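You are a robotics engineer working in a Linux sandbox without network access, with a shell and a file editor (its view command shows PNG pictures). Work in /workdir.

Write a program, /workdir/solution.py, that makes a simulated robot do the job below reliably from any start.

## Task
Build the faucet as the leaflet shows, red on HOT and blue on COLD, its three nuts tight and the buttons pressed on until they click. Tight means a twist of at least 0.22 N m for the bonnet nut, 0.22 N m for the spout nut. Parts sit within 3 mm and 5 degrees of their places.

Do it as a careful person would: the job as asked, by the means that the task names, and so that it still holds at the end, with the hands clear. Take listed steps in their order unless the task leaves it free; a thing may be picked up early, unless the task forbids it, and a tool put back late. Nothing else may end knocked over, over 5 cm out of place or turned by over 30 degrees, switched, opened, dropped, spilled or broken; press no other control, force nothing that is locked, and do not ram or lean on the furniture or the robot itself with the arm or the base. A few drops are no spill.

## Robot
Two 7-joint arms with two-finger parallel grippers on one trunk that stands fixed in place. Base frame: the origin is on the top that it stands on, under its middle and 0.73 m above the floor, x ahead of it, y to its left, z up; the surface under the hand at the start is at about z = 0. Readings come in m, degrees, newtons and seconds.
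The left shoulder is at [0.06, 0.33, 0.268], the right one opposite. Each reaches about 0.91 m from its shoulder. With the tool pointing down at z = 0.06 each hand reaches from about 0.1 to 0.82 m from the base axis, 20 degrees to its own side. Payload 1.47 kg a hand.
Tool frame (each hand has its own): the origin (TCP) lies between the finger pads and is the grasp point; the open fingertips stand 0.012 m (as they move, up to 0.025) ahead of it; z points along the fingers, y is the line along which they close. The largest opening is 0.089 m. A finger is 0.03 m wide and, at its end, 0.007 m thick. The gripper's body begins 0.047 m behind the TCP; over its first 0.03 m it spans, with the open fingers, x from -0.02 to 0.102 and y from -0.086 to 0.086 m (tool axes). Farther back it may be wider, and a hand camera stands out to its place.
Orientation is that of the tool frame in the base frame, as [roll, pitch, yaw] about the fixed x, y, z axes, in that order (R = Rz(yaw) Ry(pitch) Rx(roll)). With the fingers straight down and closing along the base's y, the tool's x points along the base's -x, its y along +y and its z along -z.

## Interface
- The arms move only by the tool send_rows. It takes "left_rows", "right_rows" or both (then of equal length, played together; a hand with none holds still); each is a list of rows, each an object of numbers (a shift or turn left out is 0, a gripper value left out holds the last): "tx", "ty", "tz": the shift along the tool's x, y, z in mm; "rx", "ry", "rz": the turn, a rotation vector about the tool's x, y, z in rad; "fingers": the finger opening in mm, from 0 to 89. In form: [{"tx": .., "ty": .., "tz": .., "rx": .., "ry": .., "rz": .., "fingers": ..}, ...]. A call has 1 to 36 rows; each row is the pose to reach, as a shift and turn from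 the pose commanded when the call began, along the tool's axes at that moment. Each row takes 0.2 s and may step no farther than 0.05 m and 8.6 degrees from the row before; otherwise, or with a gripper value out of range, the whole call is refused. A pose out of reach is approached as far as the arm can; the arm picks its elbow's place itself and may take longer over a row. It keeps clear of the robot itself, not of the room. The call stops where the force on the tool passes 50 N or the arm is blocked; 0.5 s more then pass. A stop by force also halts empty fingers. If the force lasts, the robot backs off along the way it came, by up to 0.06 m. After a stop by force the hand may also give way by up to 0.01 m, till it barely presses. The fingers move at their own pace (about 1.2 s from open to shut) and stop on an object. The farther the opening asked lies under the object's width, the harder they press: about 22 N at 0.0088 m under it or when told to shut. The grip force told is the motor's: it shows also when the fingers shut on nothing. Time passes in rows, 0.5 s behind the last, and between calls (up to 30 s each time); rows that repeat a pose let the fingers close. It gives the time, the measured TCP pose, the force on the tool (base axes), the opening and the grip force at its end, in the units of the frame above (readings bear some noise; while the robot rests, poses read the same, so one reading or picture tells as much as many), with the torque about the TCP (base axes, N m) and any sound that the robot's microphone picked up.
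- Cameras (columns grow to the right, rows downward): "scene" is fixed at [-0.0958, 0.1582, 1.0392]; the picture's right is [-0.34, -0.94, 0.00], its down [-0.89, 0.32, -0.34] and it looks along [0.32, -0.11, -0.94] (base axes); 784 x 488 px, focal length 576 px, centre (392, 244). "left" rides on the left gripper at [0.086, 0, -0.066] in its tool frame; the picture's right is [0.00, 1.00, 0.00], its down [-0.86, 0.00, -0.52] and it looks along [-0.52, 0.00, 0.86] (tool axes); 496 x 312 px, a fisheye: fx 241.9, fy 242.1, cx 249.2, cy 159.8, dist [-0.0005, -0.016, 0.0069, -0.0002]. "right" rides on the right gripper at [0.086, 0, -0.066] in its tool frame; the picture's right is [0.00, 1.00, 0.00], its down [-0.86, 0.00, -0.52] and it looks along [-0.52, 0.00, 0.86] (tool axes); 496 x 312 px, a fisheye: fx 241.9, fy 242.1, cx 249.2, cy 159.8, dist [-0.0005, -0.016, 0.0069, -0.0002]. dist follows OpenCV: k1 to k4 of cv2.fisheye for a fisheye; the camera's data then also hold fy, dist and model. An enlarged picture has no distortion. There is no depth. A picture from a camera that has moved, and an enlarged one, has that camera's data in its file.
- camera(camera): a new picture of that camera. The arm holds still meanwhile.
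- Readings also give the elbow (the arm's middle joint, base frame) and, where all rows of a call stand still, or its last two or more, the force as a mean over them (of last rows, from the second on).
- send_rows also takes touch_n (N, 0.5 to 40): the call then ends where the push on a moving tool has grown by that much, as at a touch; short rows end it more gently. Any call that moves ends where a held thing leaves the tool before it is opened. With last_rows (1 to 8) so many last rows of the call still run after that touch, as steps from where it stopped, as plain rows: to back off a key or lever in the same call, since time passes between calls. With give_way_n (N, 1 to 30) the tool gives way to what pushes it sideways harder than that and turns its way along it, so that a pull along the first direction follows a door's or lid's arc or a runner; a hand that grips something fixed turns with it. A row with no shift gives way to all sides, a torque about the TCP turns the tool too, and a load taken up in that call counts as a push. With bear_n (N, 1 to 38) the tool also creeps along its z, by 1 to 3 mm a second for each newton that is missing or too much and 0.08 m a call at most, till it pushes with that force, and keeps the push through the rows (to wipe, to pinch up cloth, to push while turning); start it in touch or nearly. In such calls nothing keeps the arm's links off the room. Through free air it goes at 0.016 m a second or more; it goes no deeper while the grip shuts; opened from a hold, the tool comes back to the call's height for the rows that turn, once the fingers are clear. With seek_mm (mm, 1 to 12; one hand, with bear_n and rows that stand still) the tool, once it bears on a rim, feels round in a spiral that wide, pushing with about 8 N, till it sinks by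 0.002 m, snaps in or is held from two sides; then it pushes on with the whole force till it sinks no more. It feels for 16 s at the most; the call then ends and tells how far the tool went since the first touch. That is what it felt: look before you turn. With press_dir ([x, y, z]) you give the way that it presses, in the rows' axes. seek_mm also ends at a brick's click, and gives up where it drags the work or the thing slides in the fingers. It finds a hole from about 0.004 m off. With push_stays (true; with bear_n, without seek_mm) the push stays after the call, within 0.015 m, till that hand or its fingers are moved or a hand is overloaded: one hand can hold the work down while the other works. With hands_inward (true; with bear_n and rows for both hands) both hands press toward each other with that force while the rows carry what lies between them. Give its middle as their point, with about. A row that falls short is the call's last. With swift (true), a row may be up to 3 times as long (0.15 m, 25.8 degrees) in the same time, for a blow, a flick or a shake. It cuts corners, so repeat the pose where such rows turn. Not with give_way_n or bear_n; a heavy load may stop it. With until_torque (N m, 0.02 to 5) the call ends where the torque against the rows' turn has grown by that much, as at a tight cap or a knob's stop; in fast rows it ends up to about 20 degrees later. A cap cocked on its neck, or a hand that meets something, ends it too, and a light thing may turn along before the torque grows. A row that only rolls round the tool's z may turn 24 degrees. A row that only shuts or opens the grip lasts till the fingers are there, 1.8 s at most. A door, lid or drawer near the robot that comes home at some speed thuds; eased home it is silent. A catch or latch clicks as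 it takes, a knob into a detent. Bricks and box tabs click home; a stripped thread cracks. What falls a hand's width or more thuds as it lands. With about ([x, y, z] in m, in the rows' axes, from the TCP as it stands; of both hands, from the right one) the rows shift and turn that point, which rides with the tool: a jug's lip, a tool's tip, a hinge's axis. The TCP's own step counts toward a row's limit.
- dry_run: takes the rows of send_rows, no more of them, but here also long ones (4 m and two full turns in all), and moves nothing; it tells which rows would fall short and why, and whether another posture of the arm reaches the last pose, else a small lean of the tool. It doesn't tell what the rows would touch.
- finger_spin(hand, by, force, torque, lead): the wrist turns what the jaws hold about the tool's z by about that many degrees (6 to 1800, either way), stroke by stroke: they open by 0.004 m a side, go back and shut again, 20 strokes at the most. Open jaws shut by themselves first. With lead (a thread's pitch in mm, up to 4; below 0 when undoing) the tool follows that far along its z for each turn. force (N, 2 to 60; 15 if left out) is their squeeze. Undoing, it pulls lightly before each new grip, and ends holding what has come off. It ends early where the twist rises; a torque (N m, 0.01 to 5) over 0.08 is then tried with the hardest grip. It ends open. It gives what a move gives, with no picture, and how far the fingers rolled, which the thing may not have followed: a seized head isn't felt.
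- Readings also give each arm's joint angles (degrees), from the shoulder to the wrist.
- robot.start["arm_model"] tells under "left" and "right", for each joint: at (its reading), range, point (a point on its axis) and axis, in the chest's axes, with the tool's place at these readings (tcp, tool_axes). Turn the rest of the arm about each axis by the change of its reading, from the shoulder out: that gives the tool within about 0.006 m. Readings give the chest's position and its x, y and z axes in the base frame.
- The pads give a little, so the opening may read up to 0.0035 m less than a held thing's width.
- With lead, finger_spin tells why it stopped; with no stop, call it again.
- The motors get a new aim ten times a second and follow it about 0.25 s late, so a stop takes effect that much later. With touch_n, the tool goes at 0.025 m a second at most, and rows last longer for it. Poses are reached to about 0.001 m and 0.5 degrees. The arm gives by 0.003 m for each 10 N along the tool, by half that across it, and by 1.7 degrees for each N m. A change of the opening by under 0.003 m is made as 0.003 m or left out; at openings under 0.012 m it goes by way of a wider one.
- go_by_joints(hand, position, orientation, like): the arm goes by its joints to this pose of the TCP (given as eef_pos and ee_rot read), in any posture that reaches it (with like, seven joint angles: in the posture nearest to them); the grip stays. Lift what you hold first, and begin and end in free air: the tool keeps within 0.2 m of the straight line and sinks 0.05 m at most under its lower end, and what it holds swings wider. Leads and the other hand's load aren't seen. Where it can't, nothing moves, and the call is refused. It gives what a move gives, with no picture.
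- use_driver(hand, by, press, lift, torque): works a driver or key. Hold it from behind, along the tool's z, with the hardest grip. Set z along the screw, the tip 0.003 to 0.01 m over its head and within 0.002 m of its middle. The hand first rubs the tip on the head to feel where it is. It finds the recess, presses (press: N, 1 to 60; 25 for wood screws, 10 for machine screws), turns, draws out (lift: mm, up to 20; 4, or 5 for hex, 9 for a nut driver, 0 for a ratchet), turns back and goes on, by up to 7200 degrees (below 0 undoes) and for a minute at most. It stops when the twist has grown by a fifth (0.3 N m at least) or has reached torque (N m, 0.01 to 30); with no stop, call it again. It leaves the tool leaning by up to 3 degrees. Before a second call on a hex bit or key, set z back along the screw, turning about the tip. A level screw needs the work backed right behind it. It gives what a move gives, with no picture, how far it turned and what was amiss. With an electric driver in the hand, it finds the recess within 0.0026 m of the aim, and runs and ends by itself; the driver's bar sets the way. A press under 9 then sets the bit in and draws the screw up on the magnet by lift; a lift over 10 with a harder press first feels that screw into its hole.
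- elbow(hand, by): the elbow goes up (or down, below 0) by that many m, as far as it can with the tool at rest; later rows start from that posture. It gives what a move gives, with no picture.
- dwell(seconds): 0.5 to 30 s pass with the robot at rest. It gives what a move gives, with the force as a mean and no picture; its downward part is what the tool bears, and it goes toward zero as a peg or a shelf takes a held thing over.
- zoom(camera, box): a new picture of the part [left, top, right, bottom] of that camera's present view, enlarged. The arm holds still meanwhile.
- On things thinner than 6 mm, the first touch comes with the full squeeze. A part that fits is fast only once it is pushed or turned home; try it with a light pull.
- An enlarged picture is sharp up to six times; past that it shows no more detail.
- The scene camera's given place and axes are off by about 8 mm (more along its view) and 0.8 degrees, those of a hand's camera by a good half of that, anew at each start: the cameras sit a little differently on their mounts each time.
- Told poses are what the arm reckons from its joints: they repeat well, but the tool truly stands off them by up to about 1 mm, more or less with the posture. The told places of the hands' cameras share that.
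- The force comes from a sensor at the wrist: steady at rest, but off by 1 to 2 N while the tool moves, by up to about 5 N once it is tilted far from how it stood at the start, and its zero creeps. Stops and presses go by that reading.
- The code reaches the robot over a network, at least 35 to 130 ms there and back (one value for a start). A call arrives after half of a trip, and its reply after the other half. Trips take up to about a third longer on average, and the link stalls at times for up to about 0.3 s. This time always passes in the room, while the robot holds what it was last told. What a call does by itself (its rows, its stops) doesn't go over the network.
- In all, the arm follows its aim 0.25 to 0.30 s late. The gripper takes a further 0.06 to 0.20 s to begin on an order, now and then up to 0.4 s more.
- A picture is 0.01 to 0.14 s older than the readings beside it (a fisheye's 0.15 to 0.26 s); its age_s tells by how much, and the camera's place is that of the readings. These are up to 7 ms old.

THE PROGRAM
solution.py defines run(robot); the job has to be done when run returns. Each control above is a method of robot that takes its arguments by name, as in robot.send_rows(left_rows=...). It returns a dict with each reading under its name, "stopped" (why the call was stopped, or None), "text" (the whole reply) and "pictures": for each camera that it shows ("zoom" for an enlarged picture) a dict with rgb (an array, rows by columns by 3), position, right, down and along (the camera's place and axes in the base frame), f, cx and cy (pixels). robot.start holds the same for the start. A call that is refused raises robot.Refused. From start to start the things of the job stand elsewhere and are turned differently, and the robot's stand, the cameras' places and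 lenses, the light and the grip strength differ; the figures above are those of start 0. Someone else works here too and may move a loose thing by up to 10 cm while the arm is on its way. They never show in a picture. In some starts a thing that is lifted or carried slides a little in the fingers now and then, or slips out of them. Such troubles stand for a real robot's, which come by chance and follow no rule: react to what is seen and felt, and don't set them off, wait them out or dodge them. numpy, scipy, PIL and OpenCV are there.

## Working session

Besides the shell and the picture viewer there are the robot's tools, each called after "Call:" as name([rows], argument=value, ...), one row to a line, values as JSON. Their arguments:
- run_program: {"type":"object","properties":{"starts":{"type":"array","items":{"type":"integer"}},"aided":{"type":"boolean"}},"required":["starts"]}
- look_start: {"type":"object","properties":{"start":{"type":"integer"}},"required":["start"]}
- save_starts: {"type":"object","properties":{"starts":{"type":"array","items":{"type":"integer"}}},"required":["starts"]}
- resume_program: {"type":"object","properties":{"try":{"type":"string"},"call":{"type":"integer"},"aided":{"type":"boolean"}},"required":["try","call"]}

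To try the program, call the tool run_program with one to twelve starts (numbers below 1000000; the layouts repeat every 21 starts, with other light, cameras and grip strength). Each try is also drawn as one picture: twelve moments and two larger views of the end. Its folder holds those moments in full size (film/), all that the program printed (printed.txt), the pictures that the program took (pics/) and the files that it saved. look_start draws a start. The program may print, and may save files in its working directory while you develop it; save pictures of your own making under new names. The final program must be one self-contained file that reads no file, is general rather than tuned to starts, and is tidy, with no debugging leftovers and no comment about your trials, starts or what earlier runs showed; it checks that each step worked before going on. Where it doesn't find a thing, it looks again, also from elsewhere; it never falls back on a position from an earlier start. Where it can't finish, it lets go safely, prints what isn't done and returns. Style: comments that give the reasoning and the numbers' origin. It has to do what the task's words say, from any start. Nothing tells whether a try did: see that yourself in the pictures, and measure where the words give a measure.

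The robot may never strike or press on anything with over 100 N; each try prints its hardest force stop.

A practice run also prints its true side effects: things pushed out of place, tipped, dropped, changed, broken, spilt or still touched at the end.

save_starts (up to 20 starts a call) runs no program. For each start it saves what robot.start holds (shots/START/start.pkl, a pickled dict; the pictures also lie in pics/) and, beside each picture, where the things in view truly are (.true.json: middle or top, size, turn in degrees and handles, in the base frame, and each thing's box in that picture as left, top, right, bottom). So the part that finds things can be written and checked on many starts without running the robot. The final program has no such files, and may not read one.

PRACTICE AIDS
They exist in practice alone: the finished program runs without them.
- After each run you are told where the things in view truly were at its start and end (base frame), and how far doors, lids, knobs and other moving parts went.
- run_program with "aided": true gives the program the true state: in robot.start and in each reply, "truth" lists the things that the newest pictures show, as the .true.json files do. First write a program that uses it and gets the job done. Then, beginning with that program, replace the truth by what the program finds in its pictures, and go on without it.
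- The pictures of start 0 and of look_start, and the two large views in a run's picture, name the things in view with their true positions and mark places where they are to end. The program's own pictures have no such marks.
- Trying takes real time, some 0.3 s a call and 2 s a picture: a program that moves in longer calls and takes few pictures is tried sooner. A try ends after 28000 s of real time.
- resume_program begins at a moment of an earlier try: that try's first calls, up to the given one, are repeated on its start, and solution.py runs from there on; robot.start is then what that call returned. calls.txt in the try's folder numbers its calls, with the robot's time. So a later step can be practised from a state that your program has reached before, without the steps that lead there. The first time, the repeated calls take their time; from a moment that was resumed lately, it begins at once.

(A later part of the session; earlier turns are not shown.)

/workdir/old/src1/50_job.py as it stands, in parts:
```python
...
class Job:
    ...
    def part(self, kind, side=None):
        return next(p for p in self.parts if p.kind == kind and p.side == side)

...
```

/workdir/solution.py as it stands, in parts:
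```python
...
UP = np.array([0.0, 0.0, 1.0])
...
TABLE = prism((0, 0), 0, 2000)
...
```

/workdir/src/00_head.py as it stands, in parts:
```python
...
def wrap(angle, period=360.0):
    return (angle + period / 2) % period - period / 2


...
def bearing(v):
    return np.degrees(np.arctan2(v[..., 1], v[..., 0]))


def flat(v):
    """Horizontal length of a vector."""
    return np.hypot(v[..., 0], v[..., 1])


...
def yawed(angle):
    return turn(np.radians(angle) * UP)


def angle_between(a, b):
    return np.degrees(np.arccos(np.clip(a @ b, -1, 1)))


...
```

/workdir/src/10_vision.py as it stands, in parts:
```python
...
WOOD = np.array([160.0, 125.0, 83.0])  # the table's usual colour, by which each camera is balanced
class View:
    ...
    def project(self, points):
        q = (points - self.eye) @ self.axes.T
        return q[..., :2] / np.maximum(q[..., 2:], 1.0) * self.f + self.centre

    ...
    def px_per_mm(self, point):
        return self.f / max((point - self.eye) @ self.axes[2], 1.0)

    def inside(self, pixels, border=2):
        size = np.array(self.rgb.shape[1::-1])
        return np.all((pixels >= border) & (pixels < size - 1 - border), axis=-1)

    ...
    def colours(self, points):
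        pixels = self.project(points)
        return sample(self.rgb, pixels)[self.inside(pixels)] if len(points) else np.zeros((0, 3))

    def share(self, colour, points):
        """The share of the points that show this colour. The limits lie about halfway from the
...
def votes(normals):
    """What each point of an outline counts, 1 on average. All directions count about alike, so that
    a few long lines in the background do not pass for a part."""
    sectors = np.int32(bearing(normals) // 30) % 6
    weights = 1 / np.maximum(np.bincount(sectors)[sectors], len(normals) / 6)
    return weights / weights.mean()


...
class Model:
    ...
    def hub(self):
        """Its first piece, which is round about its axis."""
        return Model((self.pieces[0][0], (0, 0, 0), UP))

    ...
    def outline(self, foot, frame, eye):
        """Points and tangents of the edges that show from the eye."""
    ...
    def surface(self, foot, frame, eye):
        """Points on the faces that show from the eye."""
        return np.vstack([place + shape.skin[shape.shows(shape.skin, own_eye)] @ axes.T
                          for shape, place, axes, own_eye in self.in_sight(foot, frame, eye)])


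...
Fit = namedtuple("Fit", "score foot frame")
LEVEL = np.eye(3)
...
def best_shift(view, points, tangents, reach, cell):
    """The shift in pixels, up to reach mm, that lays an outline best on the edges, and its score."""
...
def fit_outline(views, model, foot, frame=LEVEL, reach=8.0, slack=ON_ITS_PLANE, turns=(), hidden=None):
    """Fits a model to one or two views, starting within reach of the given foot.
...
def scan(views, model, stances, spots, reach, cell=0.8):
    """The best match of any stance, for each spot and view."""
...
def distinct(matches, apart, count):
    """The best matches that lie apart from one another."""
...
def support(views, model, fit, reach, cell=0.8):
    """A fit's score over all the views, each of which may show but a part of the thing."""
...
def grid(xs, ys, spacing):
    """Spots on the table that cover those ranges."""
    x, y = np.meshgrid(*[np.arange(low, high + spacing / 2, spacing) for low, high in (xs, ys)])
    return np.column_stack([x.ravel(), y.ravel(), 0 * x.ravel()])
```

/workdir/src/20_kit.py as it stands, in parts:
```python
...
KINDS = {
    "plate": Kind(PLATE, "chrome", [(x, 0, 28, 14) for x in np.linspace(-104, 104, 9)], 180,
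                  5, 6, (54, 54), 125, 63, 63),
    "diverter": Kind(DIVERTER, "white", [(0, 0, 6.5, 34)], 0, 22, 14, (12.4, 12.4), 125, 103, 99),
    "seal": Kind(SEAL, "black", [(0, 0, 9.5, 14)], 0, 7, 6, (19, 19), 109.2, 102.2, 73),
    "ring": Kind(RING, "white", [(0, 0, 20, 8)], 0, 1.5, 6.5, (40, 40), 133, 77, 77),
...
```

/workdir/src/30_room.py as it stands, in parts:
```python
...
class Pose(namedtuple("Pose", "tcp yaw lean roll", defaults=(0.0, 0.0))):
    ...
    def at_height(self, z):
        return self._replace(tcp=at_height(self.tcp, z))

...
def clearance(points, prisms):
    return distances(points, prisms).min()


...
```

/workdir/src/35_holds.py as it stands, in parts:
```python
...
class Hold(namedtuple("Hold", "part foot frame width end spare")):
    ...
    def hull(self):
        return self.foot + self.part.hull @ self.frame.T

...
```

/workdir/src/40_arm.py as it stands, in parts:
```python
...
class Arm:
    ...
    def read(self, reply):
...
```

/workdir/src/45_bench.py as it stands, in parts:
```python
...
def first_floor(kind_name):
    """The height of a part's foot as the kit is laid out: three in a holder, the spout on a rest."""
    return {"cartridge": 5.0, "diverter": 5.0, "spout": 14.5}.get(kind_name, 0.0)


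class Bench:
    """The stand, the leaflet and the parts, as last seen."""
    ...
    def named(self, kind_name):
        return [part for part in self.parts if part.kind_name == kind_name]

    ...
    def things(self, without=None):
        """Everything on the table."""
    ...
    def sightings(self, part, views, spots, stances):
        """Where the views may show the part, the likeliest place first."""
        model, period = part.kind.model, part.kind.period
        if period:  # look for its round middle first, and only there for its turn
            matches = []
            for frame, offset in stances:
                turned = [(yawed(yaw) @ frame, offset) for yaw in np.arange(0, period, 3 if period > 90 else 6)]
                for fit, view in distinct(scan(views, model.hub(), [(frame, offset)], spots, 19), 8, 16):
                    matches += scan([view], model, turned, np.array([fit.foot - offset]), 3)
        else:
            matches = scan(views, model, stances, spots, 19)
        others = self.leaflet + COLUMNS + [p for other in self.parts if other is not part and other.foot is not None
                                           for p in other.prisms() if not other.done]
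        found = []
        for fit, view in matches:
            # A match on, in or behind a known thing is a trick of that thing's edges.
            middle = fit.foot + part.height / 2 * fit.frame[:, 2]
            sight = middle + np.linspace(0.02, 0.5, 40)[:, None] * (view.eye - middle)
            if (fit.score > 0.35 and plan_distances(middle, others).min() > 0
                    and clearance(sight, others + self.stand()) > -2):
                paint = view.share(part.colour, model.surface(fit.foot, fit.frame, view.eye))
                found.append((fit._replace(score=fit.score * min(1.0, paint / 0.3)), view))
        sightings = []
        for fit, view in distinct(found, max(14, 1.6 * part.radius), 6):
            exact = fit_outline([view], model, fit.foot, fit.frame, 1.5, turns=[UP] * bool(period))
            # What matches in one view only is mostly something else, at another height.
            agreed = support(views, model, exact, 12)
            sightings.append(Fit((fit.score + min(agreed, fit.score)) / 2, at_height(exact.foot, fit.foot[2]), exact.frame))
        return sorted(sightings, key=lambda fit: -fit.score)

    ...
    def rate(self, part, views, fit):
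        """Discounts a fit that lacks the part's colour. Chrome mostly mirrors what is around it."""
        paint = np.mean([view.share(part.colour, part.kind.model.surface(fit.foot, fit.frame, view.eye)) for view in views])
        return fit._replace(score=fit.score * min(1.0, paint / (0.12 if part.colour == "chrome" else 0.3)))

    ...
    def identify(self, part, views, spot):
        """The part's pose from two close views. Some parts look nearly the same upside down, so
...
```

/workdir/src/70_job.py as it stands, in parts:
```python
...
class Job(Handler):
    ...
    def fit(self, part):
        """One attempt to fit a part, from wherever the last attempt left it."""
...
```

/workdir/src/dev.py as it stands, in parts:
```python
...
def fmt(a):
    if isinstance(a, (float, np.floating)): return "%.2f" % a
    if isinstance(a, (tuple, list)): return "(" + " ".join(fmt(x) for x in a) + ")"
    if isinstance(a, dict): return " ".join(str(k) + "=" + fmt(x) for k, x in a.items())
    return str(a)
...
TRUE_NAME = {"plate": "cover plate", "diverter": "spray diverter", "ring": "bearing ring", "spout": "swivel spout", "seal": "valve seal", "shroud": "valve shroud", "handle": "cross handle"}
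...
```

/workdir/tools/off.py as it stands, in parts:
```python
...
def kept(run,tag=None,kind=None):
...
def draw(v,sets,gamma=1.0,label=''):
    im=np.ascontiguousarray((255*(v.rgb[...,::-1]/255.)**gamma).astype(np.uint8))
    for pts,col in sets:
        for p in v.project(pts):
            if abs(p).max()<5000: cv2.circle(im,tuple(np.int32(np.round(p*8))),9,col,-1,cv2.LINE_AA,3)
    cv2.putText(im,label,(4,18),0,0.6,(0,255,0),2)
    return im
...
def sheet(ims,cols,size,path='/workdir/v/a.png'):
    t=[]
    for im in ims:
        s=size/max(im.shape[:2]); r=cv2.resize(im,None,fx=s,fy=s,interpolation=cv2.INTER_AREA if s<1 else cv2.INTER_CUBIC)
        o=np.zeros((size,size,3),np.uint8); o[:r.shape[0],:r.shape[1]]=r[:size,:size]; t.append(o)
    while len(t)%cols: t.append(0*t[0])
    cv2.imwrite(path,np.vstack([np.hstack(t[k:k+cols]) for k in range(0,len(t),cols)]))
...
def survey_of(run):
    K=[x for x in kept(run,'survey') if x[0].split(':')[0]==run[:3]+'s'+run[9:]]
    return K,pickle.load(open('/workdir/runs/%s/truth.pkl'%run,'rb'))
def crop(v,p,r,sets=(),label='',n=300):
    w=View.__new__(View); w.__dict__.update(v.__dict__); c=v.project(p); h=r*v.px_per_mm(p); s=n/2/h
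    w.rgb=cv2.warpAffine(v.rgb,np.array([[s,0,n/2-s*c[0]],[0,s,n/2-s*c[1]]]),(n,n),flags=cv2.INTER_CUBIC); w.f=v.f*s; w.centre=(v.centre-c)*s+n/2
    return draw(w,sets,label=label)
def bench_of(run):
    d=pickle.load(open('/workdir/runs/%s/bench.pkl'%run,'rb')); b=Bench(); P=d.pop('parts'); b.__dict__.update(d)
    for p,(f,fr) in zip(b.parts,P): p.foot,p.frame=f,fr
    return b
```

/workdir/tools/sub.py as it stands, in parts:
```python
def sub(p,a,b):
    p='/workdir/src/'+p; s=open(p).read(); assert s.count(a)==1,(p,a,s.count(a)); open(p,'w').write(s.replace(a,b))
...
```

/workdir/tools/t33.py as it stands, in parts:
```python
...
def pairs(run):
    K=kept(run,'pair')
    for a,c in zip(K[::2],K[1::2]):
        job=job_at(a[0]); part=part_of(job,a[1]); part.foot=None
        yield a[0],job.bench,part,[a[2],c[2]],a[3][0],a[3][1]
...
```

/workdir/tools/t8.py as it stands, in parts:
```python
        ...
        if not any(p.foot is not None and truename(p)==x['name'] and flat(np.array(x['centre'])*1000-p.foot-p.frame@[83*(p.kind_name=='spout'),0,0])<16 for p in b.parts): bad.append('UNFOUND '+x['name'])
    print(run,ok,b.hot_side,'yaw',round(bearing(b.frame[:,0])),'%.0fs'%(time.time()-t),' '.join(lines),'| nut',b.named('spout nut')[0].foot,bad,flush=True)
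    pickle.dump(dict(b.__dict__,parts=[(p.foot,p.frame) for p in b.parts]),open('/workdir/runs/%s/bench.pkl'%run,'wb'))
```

```bash
cd /workdir && sed -i 's/    print(run,ok/    _print(run,ok/' tools/t8.py
(OMP_NUM_THREADS=1 python3 tools/t8.py 0 > /tmp/t8a.txt 2>&1 & OMP_NUM_THREADS=1 python3 tools/t8.py 1 > /tmp/t8b.txt 2>&1; wait); cat /tmp/t8a.txt /tmp/t8b.txt | sed 's/_start/s/; s/True 1 yaw//'
```

```text
023s0  0 67s leafl:76 refit0.62 ring:87,68,52 bonne:91,90,63 butto:83,54,49 butto:88,63,46 seal:90,89,17 cartr:71,37,25 cartr:75,36,7 diver:74 spout:60,45,9 plate:77,53 shrou:75,68,18 handl:61,56,25 spout:55,0,0 | nut [ 451.6 -262.1   -0. ] []
023s2  0 66s leafl:71 refit0.41 ring:95,64,48 bonne:88,85,62 butto:92,51,48 butto:89,72,4 seal:90,88,28 cartr:72,36,24 cartr:77,34,25 diver:77,56 spout:56,35,28 plate:78,43,37 shrou:72,65,0 handl:60,53,3 spout:61,16,3 | nut [ 478.8 -252.7    0. ] []
024s3  0 68s leafl:74 refit0.50 ring:95,80,47 bonne:86,85,64 butto:89,52,17 butto:91,64,20 seal:92,90,25 cartr:78,38,0 cartr:76,33,6 diver:76 spout:49,37,26 plate:55,51,47 shrou:73,69,33 handl:56,55,34 spout:60,35,33 | nut [ 515.1 -247.4   -0. ] ['hot handle off 4 yaw -5']
024s7  0 67s leafl:79 refit0.58 ring:92,63,55 bonne:88,83,64 butto:83,66,66 butto:91,63,23 seal:91,87,26 cartr:68,49,40 cartr:74,32,8 diver:70,49 spout:53,41,41 plate:52,40 shrou:73,71,28 handl:61,56,1 spout:57,24,19 | nut [ 465.6 -253.8   -0. ] []
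024s11  0 65s leafl:80 refit0.64 ring:94,72,49 bonne:88,86,62 butto:93,47,45 butto:91,70,44 seal:92,90,20 cartr:72,32,24 cartr:77,41,5 diver:72 spout:41,37,2 plate:86,50 shrou:72,69,20 handl:61,56,5 spout:61,34,3 | nut [ 491.8 -251.5   -0. ] []
024s15  0 68s leafl:77 refit0.50 ring:95,72,50 bonne:87,85,56 butto:91,64,47 butto:90,66,45 seal:91,91,25 cartr:72,48,37 cartr:74,35,5 diver:80 spout:51,34,0 plate:70,51,48 shrou:74,67,0 handl:55,54,11 spout:59,33,14 | nut [ 443.6 -247.     0. ] ['hot handle off 3 yaw 6']
023s1  0 66s leafl:86 refit0.49 ring:96,57,53 bonne:91,91,52 butto:89,51,15 butto:92,61,43 seal:89,89,28 cartr:69,32,31 cartr:69,43,33 diver:76 spout:60,35,27 plate:86,57,54 shrou:65,56,28 handl:63,59,1 spout:61,37,32 | nut [ 432.8 -214.3   -0. ] []
023s4  0 65s leafl:66 refit0.49 ring:94,67,57 bonne:89,89,53 butto:88,48,44 butto:91,63,51 seal:90,89,23 cartr:71,14,11 cartr:71,47,41 diver:73 spout:65,38,38 plate:90,53,52 shrou:68,66,28 handl:66,59,0 spout:69,37,37 | nut [ 491.7 -188.5   -0. ] ['cold handle off 8 yaw 5']
024s5  0 73s leafl:84 refit0.39 ring:96,72,53 bonne:87,86,59 butto:91,51,44 butto:81,74,73 seal:91,90,34 cartr:73,34,28 cartr:68,47,34 diver:72 spout:61,43,36 plate:83,53,52 shrou:77,72,35 handl:59,50,2 spout:62,35,8 | nut [ 408.3 -189.9   -0. ] ['cold handle off 5 yaw -5']
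024s9  0 73s leafl:63 refit0.50 ring:95,61,51 bonne:87,85,63 butto:93,52,51 butto:94,42,11 seal:91,91,50 cartr:74,28,18 cartr:70,35,34 diver:67 spout:52,45,43 plate:79,50,50 shrou:68,68,12 handl:56,54,1 spout:62,22,11 | nut [ 421.9 -210.5    0. ] ['cold handle off 7 yaw 5']
024s13  0 66s leafl:70 refit0.48 ring:96,68,51 bonne:92,89,60 butto:89,61,48 butto:92,63,46 seal:92,89,22 cartr:74,35,4 cartr:70,49,37 diver:81 spout:41,37,27 plate:88,54,54 shrou:71,67,0 handl:62,56,1 spout:56,0,0 | nut [ 416.2 -215.4    0. ] ['spout off 86 yaw 62', 'cold handle off 5 yaw 5', 'UNFOUND swivel spout']
024s17  0 66s leafl:85 refit0.51 ring:90,64,49 bonne:79,77,66 butto:88,57,56 butto:92,51,46 seal:92,90,34 cartr:65,51,34 cartr:71,42,37 diver:77 spout:62,28,4 plate:71,42,40 shrou:72,69,32 handl:56,56,7 spout:59,32,9 | nut [ 505.6 -266.7    0. ] []
```

```bash
cd /workdir && cat > tools/t40.py <<'E'
exec(open('/workdir/tools/off.py').read())
def views_of(run):
    K,T=survey_of(run)
    for own in {k[1] for k in K}:
        W=[k[2] for k in K if k[1]==own]; g=WOOD/np.median(np.vstack([v.colours(grid((120, 450), (-430, 430), 12)) for v in W]),0)
        for v in W: v.gains=g
    return [k[2] for k in K],T
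if sys.argv[0].endswith('t40.py'):
  ims=[]
  for run,kind in (('024_start11','spout'),('024_start13','spout'),('024_start3','plate'),('024_start7','plate')):
    V,T=views_of(run); b=Bench(); p=b.named(kind)[0]
    t=[x for x in T if x['name']==TRUE_NAME[kind]][0]
    fr=yawed(t['yaw']-90*(kind=='spout')); foot=at_height(np.array(t['centre'])*1000-fr@[83*(kind=='spout'),0,0],first_floor(kind))
    _print(run,kind,foot,t['yaw'],t['foot_top_z'],t['tilt'])
    for v in V:
        pts,tan=p.kind.model.outline(foot,fr,v.eye); seen=v.inside(v.project(pts))
        if seen.mean()>.2:
            hp,ht=p.kind.model.hub().outline(foot,fr,v.eye)
            sh,sc=best_shift(v,pts[seen],tan[seen],10,.8)
            _print('   seen %.2f score %.2f hub %.2f shift'%(seen.mean(),sc,best_shift(v,hp,ht,10,.8)[1]),sh/v.px_per_mm(foot))
            if seen.mean()>.6 and len(ims)<12 and kind=='spout': ims.append(crop(v,foot+fr@p.centre,125,[(pts,(0,255,0))],'%.2f'%sc,390))
  sheet(ims[:8],4,390)
E
python3 tools/t40.py
```

```text
024_start11 spout [505.9 333.4  14.5] -108.0 [0.014, 0.097] 0
   seen 0.25 score 0.46 hub 0.00 shift [7.9 2. ]
   seen 1.00 score 0.49 hub 0.55 shift [2.3 2.3]
   seen 0.98 score 0.60 hub 0.70 shift [0.9 0. ]
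   seen 0.66 score 0.74 hub 0.75 shift [ 0.9 -0.9]
   seen 0.96 score 0.62 hub 0.73 shift [3.4 0.9]
024_start13 spout [359.7 389.4  14.5] -80.0 [0.014, 0.097] 0
   seen 1.00 score 0.50 hub 0.60 shift [2.4 1.6]
   seen 0.89 score 0.70 hub 0.80 shift [1.7 2.6]
   seen 0.59 score 0.74 hub 0.74 shift [2.8 3.8]
   seen 0.58 score 0.54 hub 0.54 shift [1.9 2.8]
024_start3 plate [221. -75.   0.] -110.0 [0.0, 0.014] 0
   seen 1.00 score 0.67 hub 0.96 shift [-3.6  0.9]
   seen 0.89 score 0.65 hub 0.78 shift [-6.8 -2.9]
   seen 0.75 score 0.78 hub 0.98 shift [ 4.5 -0.9]
   seen 0.35 score 0.95 hub 0.00 shift [ 0.  -0.9]
   seen 0.89 score 0.72 hub 0.97 shift [ 4.9 -3.9]
024_start7 plate [230. -71.   0.] -78.0 [0.0, 0.014] 0
   seen 1.00 score 0.75 hub 0.97 shift [2.7 2.7]
   seen 0.98 score 0.69 hub 0.80 shift [4.8 5.8]
   seen 0.73 score 0.76 hub 0.98 shift [ 8.  -1.8]
   seen 0.34 score 0.83 hub 0.00 shift [4.4 0.9]
   seen 1.00 score 0.64 hub 0.96 shift [10.7 -5.8]
```

View /workdir/v/a.png

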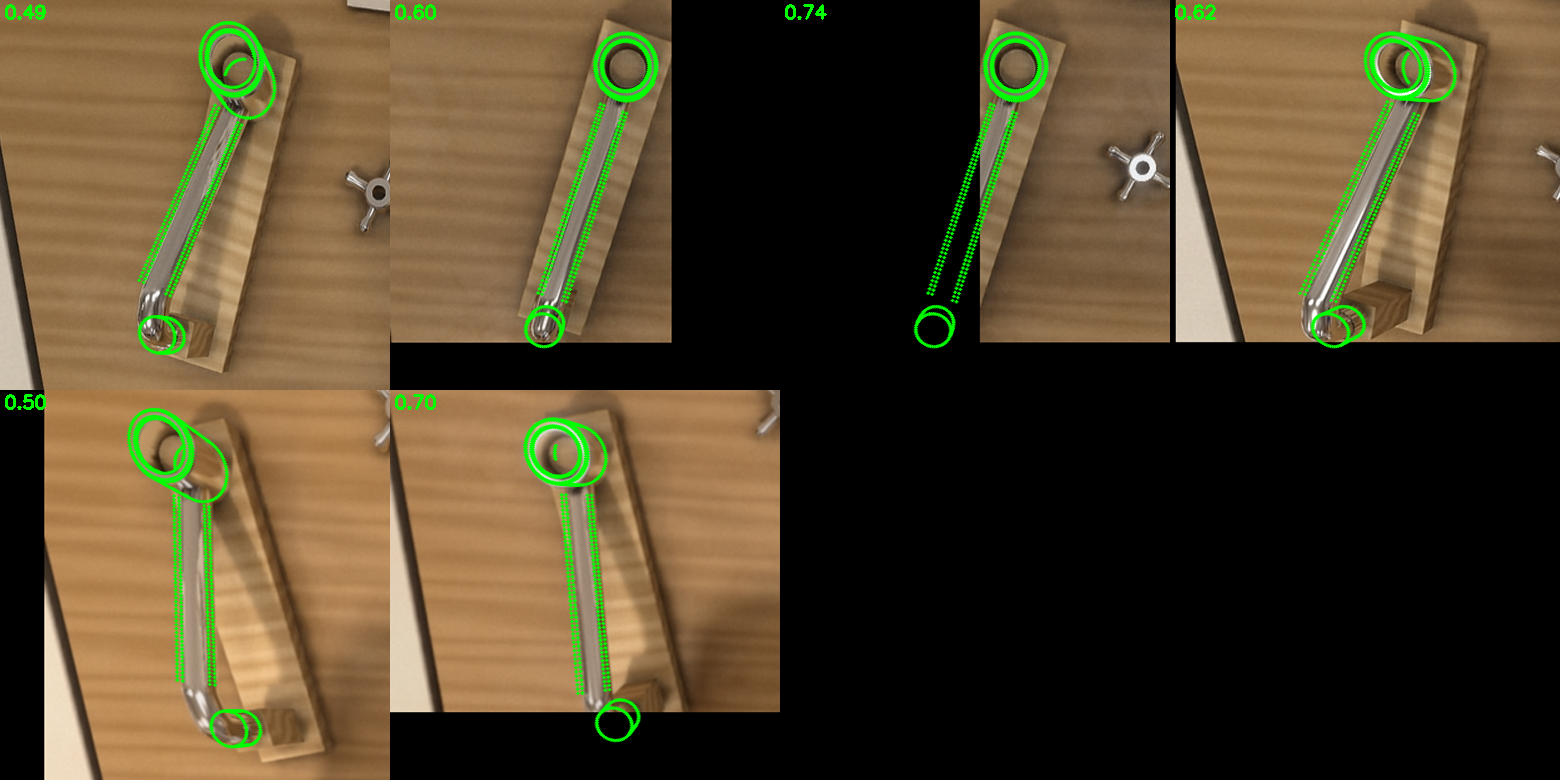

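```bash
cd /workdir && cat > tools/t41.py <<'E'
exec(open('/workdir/tools/t40.py').read())
for run,kind in (('024_start11','spout'),('024_start13','spout'),('024_start3','plate'),('024_start7','plate')):
    V,T=views_of(run); b=bench_of(run); p=b.named(kind)[0]; model=p.kind.model
    t=[x for x in T if x['name']==TRUE_NAME[kind]][0]
    fr=yawed(t['yaw']-90*(kind=='spout')); foot=at_height(np.array(t['centre'])*1000-fr@[83*(kind=='spout'),0,0],first_floor(kind))
    offset=first_floor(kind)*UP
    H=distinct(scan(V, model.hub(), [(LEVEL, offset)], grid(*KIT_AREA,36), 19), 8, 40)
    _print(run,kind,'hubs',[(i,round(f.score,2)) for i,(f,v) in enumerate(H) if flat(f.foot-foot)<12], 'last of 16: %.2f'%H[15][0].score)
    turned=[(yawed(yaw),offset) for yaw in np.arange(0,p.kind.period,3)]
    for f,v in H[:16]:
      for g,v in scan([v],model,turned,np.array([f.foot-offset]),3):
        if g.score>.45 or flat(g.foot-foot)<12:
            ex=fit_outline([v],model,g.foot,g.frame,1.5,turns=[UP])
            _print('   d%.0f dyaw %.0f score %.2f paint %.2f seen %.2f exact %.2f support %.2f'%(flat(g.foot-foot),wrap(bearing(g.frame[:,0])-bearing(fr[:,0]),p.kind.period),g.score,v.share('chrome',model.surface(g.foot,g.frame,v.eye)),v.inside(v.project(model.outline(g.foot,g.frame,v.eye)[0])).mean(),ex.score,support(V,model,ex,12)))
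E
python3 tools/t41.py
```

```text
024_start11 spout hubs [(1, 0.79)] last of 16: 0.52
   d494 dyaw -90 score 0.60 paint 0.09 seen 1.00 exact 0.65 support 0.26
   d1 dyaw -0 score 0.55 paint 0.22 seen 0.66 exact 0.78 support 0.58
   d654 dyaw 12 score 0.50 paint 0.15 seen 1.00 exact 0.59 support 0.31
   d338 dyaw 138 score 0.54 paint 0.12 seen 0.93 exact 0.58 support 0.23
   d261 dyaw -90 score 0.48 paint 0.01 seen 1.00 exact 0.61 support 0.46
   d348 dyaw 72 score 0.48 paint 0.21 seen 0.97 exact 0.51 support 0.25
   d261 dyaw 105 score 0.49 paint 0.04 seen 1.00 exact 0.55 support 0.33
   d628 dyaw -24 score 0.47 paint 0.51 seen 1.00 exact 0.55 support 0.28
   d849 dyaw 144 score 0.47 paint 0.01 seen 1.00 exact 0.56 support 0.52
   d506 dyaw 57 score 0.46 paint 0.14 seen 0.97 exact 0.47 support 0.23
   d318 dyaw -120 score 0.46 paint 0.00 seen 0.57 exact 0.63 support 0.22
024_start13 spout hubs [(0, 0.84)] last of 16: 0.54
   d3 dyaw 62 score 0.65 paint 0.19 seen 1.00 exact 0.71 support 0.51
   d527 dyaw -88 score 0.60 paint 0.30 seen 1.00 exact 0.65 support 0.26
   d772 dyaw 95 score 0.53 paint 0.71 seen 1.00 exact 0.62 support 0.39
   d384 dyaw 146 score 0.50 paint 0.20 seen 0.94 exact 0.53 support 0.25
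   d241 dyaw 80 score 0.51 paint 0.18 seen 1.00 exact 0.60 support 0.36
   d759 dyaw -19 score 0.46 paint 0.23 seen 1.00 exact 0.54 support 0.40
   d900 dyaw -133 score 0.54 paint 0.15 seen 1.00 exact 0.63 support 0.37
   d551 dyaw -115 score 0.48 paint 0.00 seen 0.61 exact 0.63 support 0.22
   d183 dyaw 98 score 0.48 paint 0.11 seen 1.00 exact 0.55 support 0.40
   d902 dyaw -97 score 0.47 paint 0.11 seen 1.00 exact 0.56 support 0.43
   d360 dyaw 14 score 0.48 paint 0.57 seen 0.98 exact 0.44 support 0.20
   d356 dyaw 110 score 0.47 paint 0.03 seen 0.85 exact 0.47 support 0.22
024_start3 plate hubs [(5, 0.97), (21, 0.79)] last of 16: 0.85
   d3 dyaw -1 score 0.55 paint 0.75 seen 0.71 exact 0.69 support 0.76
   d105 dyaw -1 score 0.52 paint 0.71 seen 1.00 exact 0.58 support 0.50
   d104 dyaw -1 score 0.47 paint 0.58 seen 0.63 exact 0.71 support 0.59
   d96 dyaw -1 score 0.47 paint 0.64 seen 1.00 exact 0.49 support 0.56
   d97 dyaw -1 score 0.50 paint 0.65 seen 1.00 exact 0.54 support 0.49
024_start7 plate hubs [(2, 0.98)] last of 16: 0.80
   d8 dyaw 0 score 0.52 paint 0.69 seen 0.71 exact 0.75 support 0.73
```

```bash
cd /workdir && python3 - <<'E'
import sys; sys.path.insert(0,'tools')
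from sub import sub,cut
sub('src/10_vision.py','''    """What each point of an outline counts, 1 on average. All directions count about alike, so that
    a few long lines in the background do not pass for a part."""''','''    """What each point of an outline counts, 1 on average. No direction counts for much over a third,
    so that a few long lines in the background do not pass for a part."""''')
sub('src/10_vision.py','len(normals) / 6)','len(normals) / 3)')
sub('src/45_bench.py','''                paint = view.share(part.colour, model.surface(fit.foot, fit.frame, view.eye))
                found.append((fit._replace(score=fit.score * min(1.0, paint / 0.3)), view))
''','''                found.append((self.rate(part, [view], fit), view))
''')
sub('src/45_bench.py','''            agreed = support(views, model, exact, 12)
            sightings.append(Fit((fit.score + min(agreed, fit.score)) / 2, at_height(exact.foot, fit.foot[2]), exact.frame))
''','''            agreed = self.rate(part, [view], exact._replace(score=support(views, model, exact, 12))).score
            sightings.append(Fit((fit.score + agreed) / 2, at_height(exact.foot, fit.foot[2]), exact.frame))
''')
E
cat tools/sub.py | head -20
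(OMP_NUM_THREADS=1 python3 tools/t8.py 0 > /tmp/t8a.txt 2>&1 & OMP_NUM_THREADS=1 python3 tools/t8.py 1 > /tmp/t8b.txt 2>&1; wait); cat /tmp/t8a.txt /tmp/t8b.txt | sed 's/_start/s/; s/True 1 yaw//; s/leafl.*cartr:[0-9,]* diver/diver/'
```

```text
def sub(p,a,b):
    p='/workdir/src/'+p; s=open(p).read(); assert s.count(a)==1,(p,a,s.count(a)); open(p,'w').write(s.replace(a,b))
def cut(p,start,end,b):
    "replace from start up to (not including) end"
    p='/workdir/src/'+p; s=open(p).read(); assert s.count(start)==1,(p,start,s.count(start)); i=s.index(start); j=s.index(end,i+1) if end else len(s)
    open(p,'w').write(s[:i]+b+s[j:])
023s0  0 62s diver:74 spout:60,45,9 plate:77,53 shrou:75,68,18 handl:61,56,25 spout:55,0,0 | nut [ 451.6 -262.1   -0. ] []
023s2  0 58s diver:77,56 spout:56,35,28 plate:78,43,37 shrou:72,65,0 handl:60,53,3 spout:61,16,3 | nut [ 478.8 -252.7    0. ] []
024s3  0 60s diver:76 spout:49,37,26 plate:55,51,47 shrou:73,69,33 handl:56,55,34 spout:60,35,33 | nut [ 515.1 -247.4   -0. ] ['hot handle off 4 yaw -5']
024s7  0 62s diver:70,49 spout:53,41,41 plate:52,40 shrou:73,71,28 handl:61,56,1 spout:57,24,19 | nut [ 465.6 -253.8   -0. ] []
024s11  0 67s diver:72 spout:41,37,2 plate:86,50 shrou:72,69,20 handl:61,56,5 spout:61,34,3 | nut [ 491.8 -251.5   -0. ] []
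024s15  0 62s diver:80 spout:51,34,0 plate:70,51,48 shrou:74,67,0 handl:55,54,11 spout:59,33,14 | nut [ 443.6 -247.     0. ] ['hot handle off 3 yaw 6']
023s1  0 61s diver:76 spout:60,35,27 plate:86,57,54 shrou:65,56,28 handl:63,59,1 spout:61,37,32 | nut [ 432.8 -214.3   -0. ] []
023s4  0 58s diver:73 spout:65,38,38 plate:90,53,52 shrou:68,66,28 handl:66,59,0 spout:69,37,37 | nut [ 491.7 -188.5   -0. ] ['cold handle off 8 yaw 5']
024s5  0 65s diver:72 spout:61,43,36 plate:83,53,52 shrou:77,72,35 handl:59,50,2 spout:62,35,8 | nut [ 408.3 -189.9   -0. ] ['cold handle off 5 yaw -5']
024s9  0 67s diver:67 spout:52,45,43 plate:79,50,50 shrou:68,68,12 handl:56,54,1 spout:62,22,11 | nut [ 421.9 -210.5    0. ] ['cold handle off 7 yaw 5']
024s13  0 67s diver:81 spout:41,37,27 plate:88,54,54 shrou:71,67,0 handl:62,56,1 spout:56,0,0 | nut [ 416.2 -215.4    0. ] ['spout off 86 yaw 62', 'cold handle off 5 yaw 5', 'UNFOUND swivel spout']
024s17  0 60s diver:77 spout:62,28,4 plate:71,42,40 shrou:72,69,32 handl:56,56,7 spout:59,32,9 | nut [ 505.6 -266.7    0. ] []Traceback (most recent call last):
  File "<stdin>", line 3, in <module>
  File "/workdir/tools/sub.py", line 2, in sub
    p='/workdir/src/'+p; s=open(p).read(); assert s.count(a)==1,(p,a,s.count(a)); open(p,'w').write(s.replace(a,b))
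                           ~~~~^^^
FileNotFoundError: [Errno 2] No such file or directory: '/workdir/src/src/10_vision.py'
```

```bash
cd /workdir && python3 - <<'E' &&
import sys; sys.path.insert(0,'tools')
from sub import sub,cut
sub('10_vision.py','''    """What each point of an outline counts, 1 on average. All directions count about alike, so that
    a few long lines in the background do not pass for a part."""''','''    """What each point of an outline counts, 1 on average. No direction counts for much over a third,
    so that a few long lines in the background do not pass for a part."""''')
sub('10_vision.py','len(normals) / 6)','len(normals) / 3)')
sub('45_bench.py','''                paint = view.share(part.colour, model.surface(fit.foot, fit.frame, view.eye))
                found.append((fit._replace(score=fit.score * min(1.0, paint / 0.3)), view))
''','''                found.append((self.rate(part, [view], fit), view))
''')
sub('45_bench.py','''            agreed = support(views, model, exact, 12)
            sightings.append(Fit((fit.score + min(agreed, fit.score)) / 2, at_height(exact.foot, fit.foot[2]), exact.frame))
''','''            agreed = self.rate(part, [view], exact._replace(score=support(views, model, exact, 12))).score
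            sightings.append(Fit((fit.score + agreed) / 2, at_height(exact.foot, fit.foot[2]), exact.frame))
''')
E
(OMP_NUM_THREADS=1 python3 tools/t8.py 0 > /tmp/t8a.txt 2>&1 & OMP_NUM_THREADS=1 python3 tools/t8.py 1 > /tmp/t8b.txt 2>&1; wait); cat /tmp/t8a.txt /tmp/t8b.txt | sed 's/_start/s/; s/True 1 yaw//; s/leafl.*cartr:[0-9,]* diver/diver/; s/| nut [^]]*]//'
```

```text
023s0  0 64s diver:72 spout:62,0,0 plate:82,53 shrou:74,66,38 handl:60,55,28 spout:55,35,33  []
023s2  0 60s diver:75,61 spout:61,40,0 plate:78,43 shrou:71,66,34 handl:59,52,8 spout:60,35,6  []
024s3  0 60s diver:73 spout:53,35,32 plate:68,53,51 shrou:71,66,36 handl:53,52,35 spout:59,36,33  ['cold handle off 4 yaw -5']
024s7  0 59s diver:70,49 spout:56,37,32 plate:64,42 shrou:73,69,40 handl:59,54,6 spout:56,35,34  []
024s11  0 61s diver:71 spout:55,32,5 plate:87,50 shrou:72,67,39 handl:60,56,7 spout:61,35,34  []
024s15  0 67s diver:78 spout:54,34,0 plate:75,54,51 shrou:72,65,0 handl:55,49,27 spout:56,37,36  ['cold handle off 5 yaw 5']
023s1  0 62s diver:72 spout:62,47,33 plate:86,60,55 shrou:67,56,31 handl:62,56,2 spout:59,38,34  []
023s4  0 60s diver:71 spout:65,49,33 plate:90,53,52 shrou:67,64,31 handl:63,59,9 spout:68,48,40  []
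024s5  0 65s diver:69 spout:60,49,32 plate:85,57,52 shrou:76,72,36 handl:56,47,4 spout:60,42,18  ['hot handle off 3 yaw -6', 'cold handle off 5 yaw -5']
024s9  0 64s diver:64 spout:61,51,40 plate:80,53,52 shrou:68,66,38 handl:54,51,4 spout:61,43,36  ['cold handle off 7 yaw 5']
024s13  0 62s diver:80 spout:64,39,36 plate:89,61,54 shrou:70,67,35 handl:60,54,2 spout:55,0,0  ['cold handle off 6 yaw -5']
024s17  0 67s diver:76 spout:62,0,0 plate:71,50,41 shrou:69,67,34 handl:55,54,38 spout:57,32,17  []
```

```bash
cd /workdir && (OMP_NUM_THREADS=1 python3 tools/t33.py 036,035,031 > /tmp/a.txt 2>&1 & OMP_NUM_THREADS=1 python3 tools/t38.py 036 spout,shroud > /tmp/b.txt 2>&1; wait); cat /tmp/a.txt /tmp/b.txt | cut -c1-900
```

```text
plate s1:126 0.98 e3 t1/0 | s2:128 0.83 e1 t178/180 | s3:148 0.97 e2 t1/0 | s4:110 0.95 e2 t0/2 | x0.46s22:129 | x0.00
diverter x0.35 | x0.07 | x0.17 | x0.27 | x0.00 | x0.12 | x0.21 | x0.00 | x0.35 | x0.21 | x0.11 | x0.34 | s1:299 0.66 e1 t91/90 | s3:190 0.65 e1 t89/90 | s4:161 0.86 e1 t1/0 | s4:185 0.68 e2 t89/90 | s4:215 0.70 e1 t91/90
seal s1:435 0.72 e3 t4/0 | s3:233 0.74 e2 t1/180
cartridge s1:484 0.68 e1 t81/81 | s2:257 0.71 e1 t81/81 | s2:290 0.68 e2 t82/81 | s2:302 0.69 e1 t81/81 | s2:324 0.70 e1 t81/81 | s2:377 0.91 e1 t0/0 | s3:298 0.67 e0 t81/81 | s3:320 0.72 e0 t81/81 | s3:342 0.62 e1 t83/81 | s3:346 0.66 e1 t80/81 | s4:297 0.83 e1 t55/56
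ring s1:592 0.98 e0 t1/0 | s1:615 0.97 e1 t0/180 | s2:419 0.97 e1 t0/0 | s3:454 0.90 e0 t1/0 | s4:420 0.78 e1 t90/90
bonnet nut s1:647 0.64 e1 t150/151 | s1:726 0.84 e2 t1/0 | s2:468 0.82 e2 t2/0 | s2:531 0.83 e2 t2/0 | x0.34 | x0.53s3:527 | s3:549 0.82 e2 t179/180 | s4:548 0.78 e2 t180/180 | s4:619 0.84 e1 t0/0 | s6:250 0.83 e2 t3/0
spout s1:771 0.76 e1 t13/14 | x0.41s1:818 | s2:572 0.72 e2 t17/17 | x0.24 | x0.17 | s4:662 0.00 e11 t94/96
shroud s1:863 0.82 e1 t179/180 | x0.14 | s4:822 0.29 e44 t89/29 | x0.00 | x0.00 | x0.00 | x0.00 | x0.34 | x0.35 | x0.28 | x0.14 | s4:937 0.31 e74 t92/29 | x0.61s4:949 | x0.53s4:969 | x0.50s4:973 | x0.51s4:986 | x0.28
handle s1:978 0.72 e1 t2/0 | x0.00 | x0.00 | x0.20 | x0.00 | x0.00 | x0.00 | x0.19 | s3:748 0.57 e1 t1/0 | s4:1046 0.68 e1 t179/180
button s1:1225 0.91 e1 t0/0 | x0.55s2:740 | x0.40 | x0.38 | x0.30
spout nut ?0.78/178
036s1:767 spout true 0 away t14 | 24s 19s r0.69 e1 > 0.76 e1 t13
036s1:814 spout true 47 away t147 | 9s 28s r0.45 e40 > 0.22 e37 t103 ; r0.43 e77 > 0.11 e79 t29
036s1:859 cold shroud true 3 away t180 | 1s 2s r0.76 e1 > 0.82 e1 t179
036s2:568 spout true 74 away t17 | 8s 12s r0.61 e23 > 0.00 e10 t11
036s2:654 spout nut true 0 away t0 | 1s 1s r0.86 e-1 > 0.78 e-1 t178
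036s4:638 spout true 191 away t96 | 22s 15s r0.40 e206 > 0.23 e171 t56 ; r0.38 e157 > 0.00 e177 t105
036s4:658 spout true 14 away t96 | 8s 14s r0.49 e39 > 0.00 e19 t93 ; r0.46 e25 > 0.00 e20 t94
036s4:792 cold shroud true 65 away t29 | 7s 6s r0.48 e105 > 0.15 e104 t45 ; r0.28 e105 > 0.08 e95 t62
036s4:814 cold shroud true 98 away t29 | 1s 0s 
036s4:818 cold shroud true 19 away t29 | 12s 6s r0.65 e93 > 0.50 e104 t3 ; r0.52 e106 > 0.49 e100 t96
036s4:830 cold shroud true 271 away t0 | 3s 1s r0.67 e296 > 0.01 e292 t45
036s4:854 cold shroud true 287 away t0 | 3s 3s r0.62 e298 > 0.22 e299 t77
036s4:862 cold shroud true 295 away t0 | 5s 2s r0.53 e290 > 0.01 e287 t45 ; r0.40 e293 > -0.00 e290 t135
036s4:878 cold shroud true 331 away t0 | 2s 5s r0.50 e314 > 0.00 e309 t104 ; r0.46 e307 > 0.24 e306 t80
036s4:886 cold shroud true 317 away t0 | 5s 5s r0.52 e305 > 0.00 e317 t44 ; r0.35 e310 > 0.09 e302 t120
036s4:907 cold shroud true 66 away t29 | 6s 3s r0.47 e105 > 0.17 e99 t87
036s4:929 cold shroud true 100 away t29 | 1s 0s 
036s4:933 cold shroud true 19 away t29 | 13s 7s r0.65 e93 > 0.48 e108 t4 ; r0.54 e82 > 0.20 e54 t90
036s4:945 cold shroud true 270 away t0 | 3s 1s r0.52 e295 > 0.01 e291 t45
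036s4:965 cold shroud true 275 away t0 | 3s 5s r0.63 e298 > 0.51 e299 t89 ; r0.49 e297 > 0.60 e290 t99
036s4:982 cold shroud true 291 away t0 | 2s 5s r0.58 e299 > 0.52 e299 t101 ; r0.54 e297 > 0.50 e300 t101
```

```bash
cd /workdir && cat > tools/t42.py <<'E'
exec(open('/workdir/tools/t33.py').read())
want=sys.argv[2].split(','); ims=[]
Bench.real=Bench.possible
for key,b,part,views,spot,T in pairs(sys.argv[1]):
    if key[3:] not in want: continue
    f=b.identify(part,views,spot)
    if f.score<0.02:
        Bench.possible=lambda s,p,f,sl: Bench.real(s,p,f,sl) if sl>7 else 1
        f=b.identify(part,views,spot); Bench.possible=Bench.real
    o=f.foot+part.hull@f.frame.T
    _print(key,part.name,'%.2f'%f.score,f.foot+f.frame@part.centre,'low %.1f clear %.1f'%(o[:,2].min(),clearance(o,[TABLE]+b.things(without=part))),'tilt %.0f'%angle_between(f.frame[:,2],UP),fmt(T),'paint',[round(v.share(part.colour,part.kind.model.surface(f.foot,f.frame,v.eye)),2) for v in views])
    ims+=[draw(views[0],[],label=key),draw(views[1],[ol(views[1],part.kind.model,f)],label='%.2f'%f.score)]
sheet(ims,4,390)
E
python3 tools/t42.py 036 s4:662,s4:822,s4:949,s4:969,s2:740,s3:527
```

```text
036s2:740 cold button 0.55 [ 324.1 -137.6   64.9] low 55.2 clear -7.8 tilt 103 (([ -59. -179.    9.] -3.00 10.00 90)) paint [np.float64(0.32), np.float64(0.32)]
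036s3:527 cold bonnet nut 0.53 [386.3  75.3  45.1] low 28.8 clear -7.7 tilt 26 (([267. 282.   9.] 0.00 129.00 180) ([360.  52. 109.] 101.00 -86.00 0)) paint [np.float64(0.9), np.float64(0.15)]
036s4:662 spout 0.51 [239.  505.9   3.8] low -27.0 clear -27.0 tilt 94 (([240. 511.  15.] -13.00 66.00 96)) paint [np.float64(0.55), np.float64(0.55)]
036s4:822 cold shroud 0.29 [311.8 -98.8  87.3] low 62.7 clear -2.9 tilt 89 (([310. 102. 102.] 77.00 -59.00 0) ([ 311. -110.  130.] 91.00 -37.00 29)) paint [np.float64(0.76), np.float64(0.8)]
036s4:949 cold shroud 0.61 [340.4 384.3  37.1] low 8.5 clear -3.2 tilt 102 (([310. 102. 102.] 77.00 -59.00 0) ([ 311. -110.  130.] 91.00 -37.00 29)) paint [np.float64(0.06), np.float64(0.35)]
036s4:969 cold shroud 0.53 [338.6 388.8  23.5] low -0.8 clear -15.8 tilt 89 (([310. 102. 102.] 77.00 -59.00 0) ([ 311. -110.  130.] 91.00 -37.00 29)) paint [np.float64(0.0), np.float64(0.26)]
```

View /workdir/v/a.png

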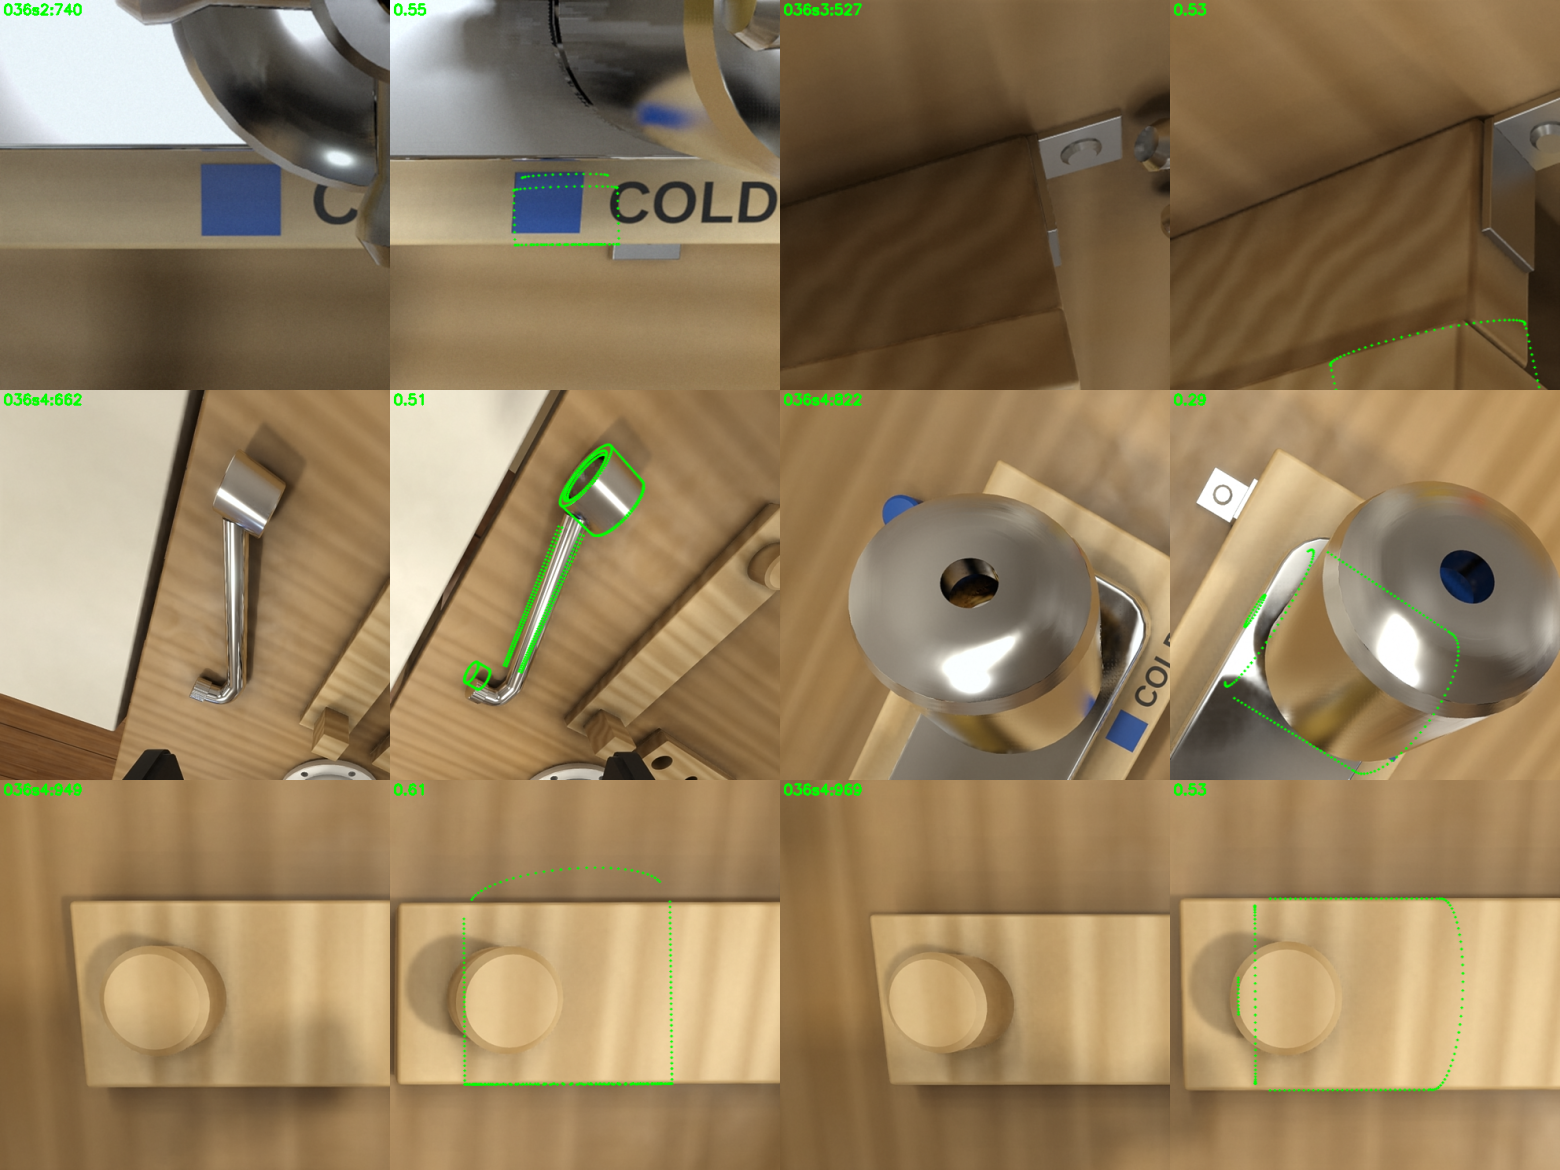

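```bash
cd /workdir && cat > tools/t43.py <<'E'
exec(open('/workdir/tools/t33.py').read())
# b/r quantiles on true chrome parts
from collections import defaultdict
R=defaultdict(list)
for run in ('035','036'):
  for key,kind,v,rest in kept(run,'look'):
    if KINDS[kind].colour!='chrome': continue
    r,g,b=(v.colours(KINDS[kind].model.surface(rest[0],rest[1],v.eye))*v.gains).T
    ok=(g>.72*r)&(g<1.15*r)&(b<1.15*g)
    if len(r): R[kind].append([np.mean(ok&(b>t*r)) for t in (.6,.66,.7,.75)])
for k,x in R.items(): _print(k,len(x),'min',100*np.min(x,0),'10%',100*np.quantile(x,.1,axis=0),'med',100*np.median(x,0))
for key,b_,part,views,spot,T in pairs('036'):
    if key[3:] in ('s4:949','s4:969'):
        for v in views:
            r,g,b=(v.rgb[150:330,300:480].reshape(-1,3)*v.gains).T; _print(key,100*np.quantile(b/r,[.1,.5,.9,.99]))
E
python3 tools/t43.py
```

```text
plate 23 min [47.2 41.7 39.5 22.2] 10% [58.7 55.6 48.9 31. ] med [100.  100.  100.   65.2]
spout 18 min [50.  30.  25.  16.7] 10% [59.7 57.9 48.9 24.2] med [90.4 85.3 66.8 59.6]
shroud 19 min [0. 0. 0. 0.] 10% [40.1 36.6 26.2 15.7] med [58.7 56.2 51.6 39.4]
spout nut 5 min [80.  77.8 75.6 51.1] 10% [80.7 78.7 77.2 57. ] med [81.8 81.8 80.  68.2]
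handle 22 min [30.8 25.7 20.4 13.1] 10% [46.3 36.2 26.5 20. ] med [51.9 46.8 42.2 35.8]
036s4:949 [54.2 57.8 62.3 63.2]
036s4:949 [58.5 62.1 64.8 65.6]
036s4:969 [52.6 57.  61.7 62.7]
036s4:969 [57.7 61.9 64.  64.6]
```

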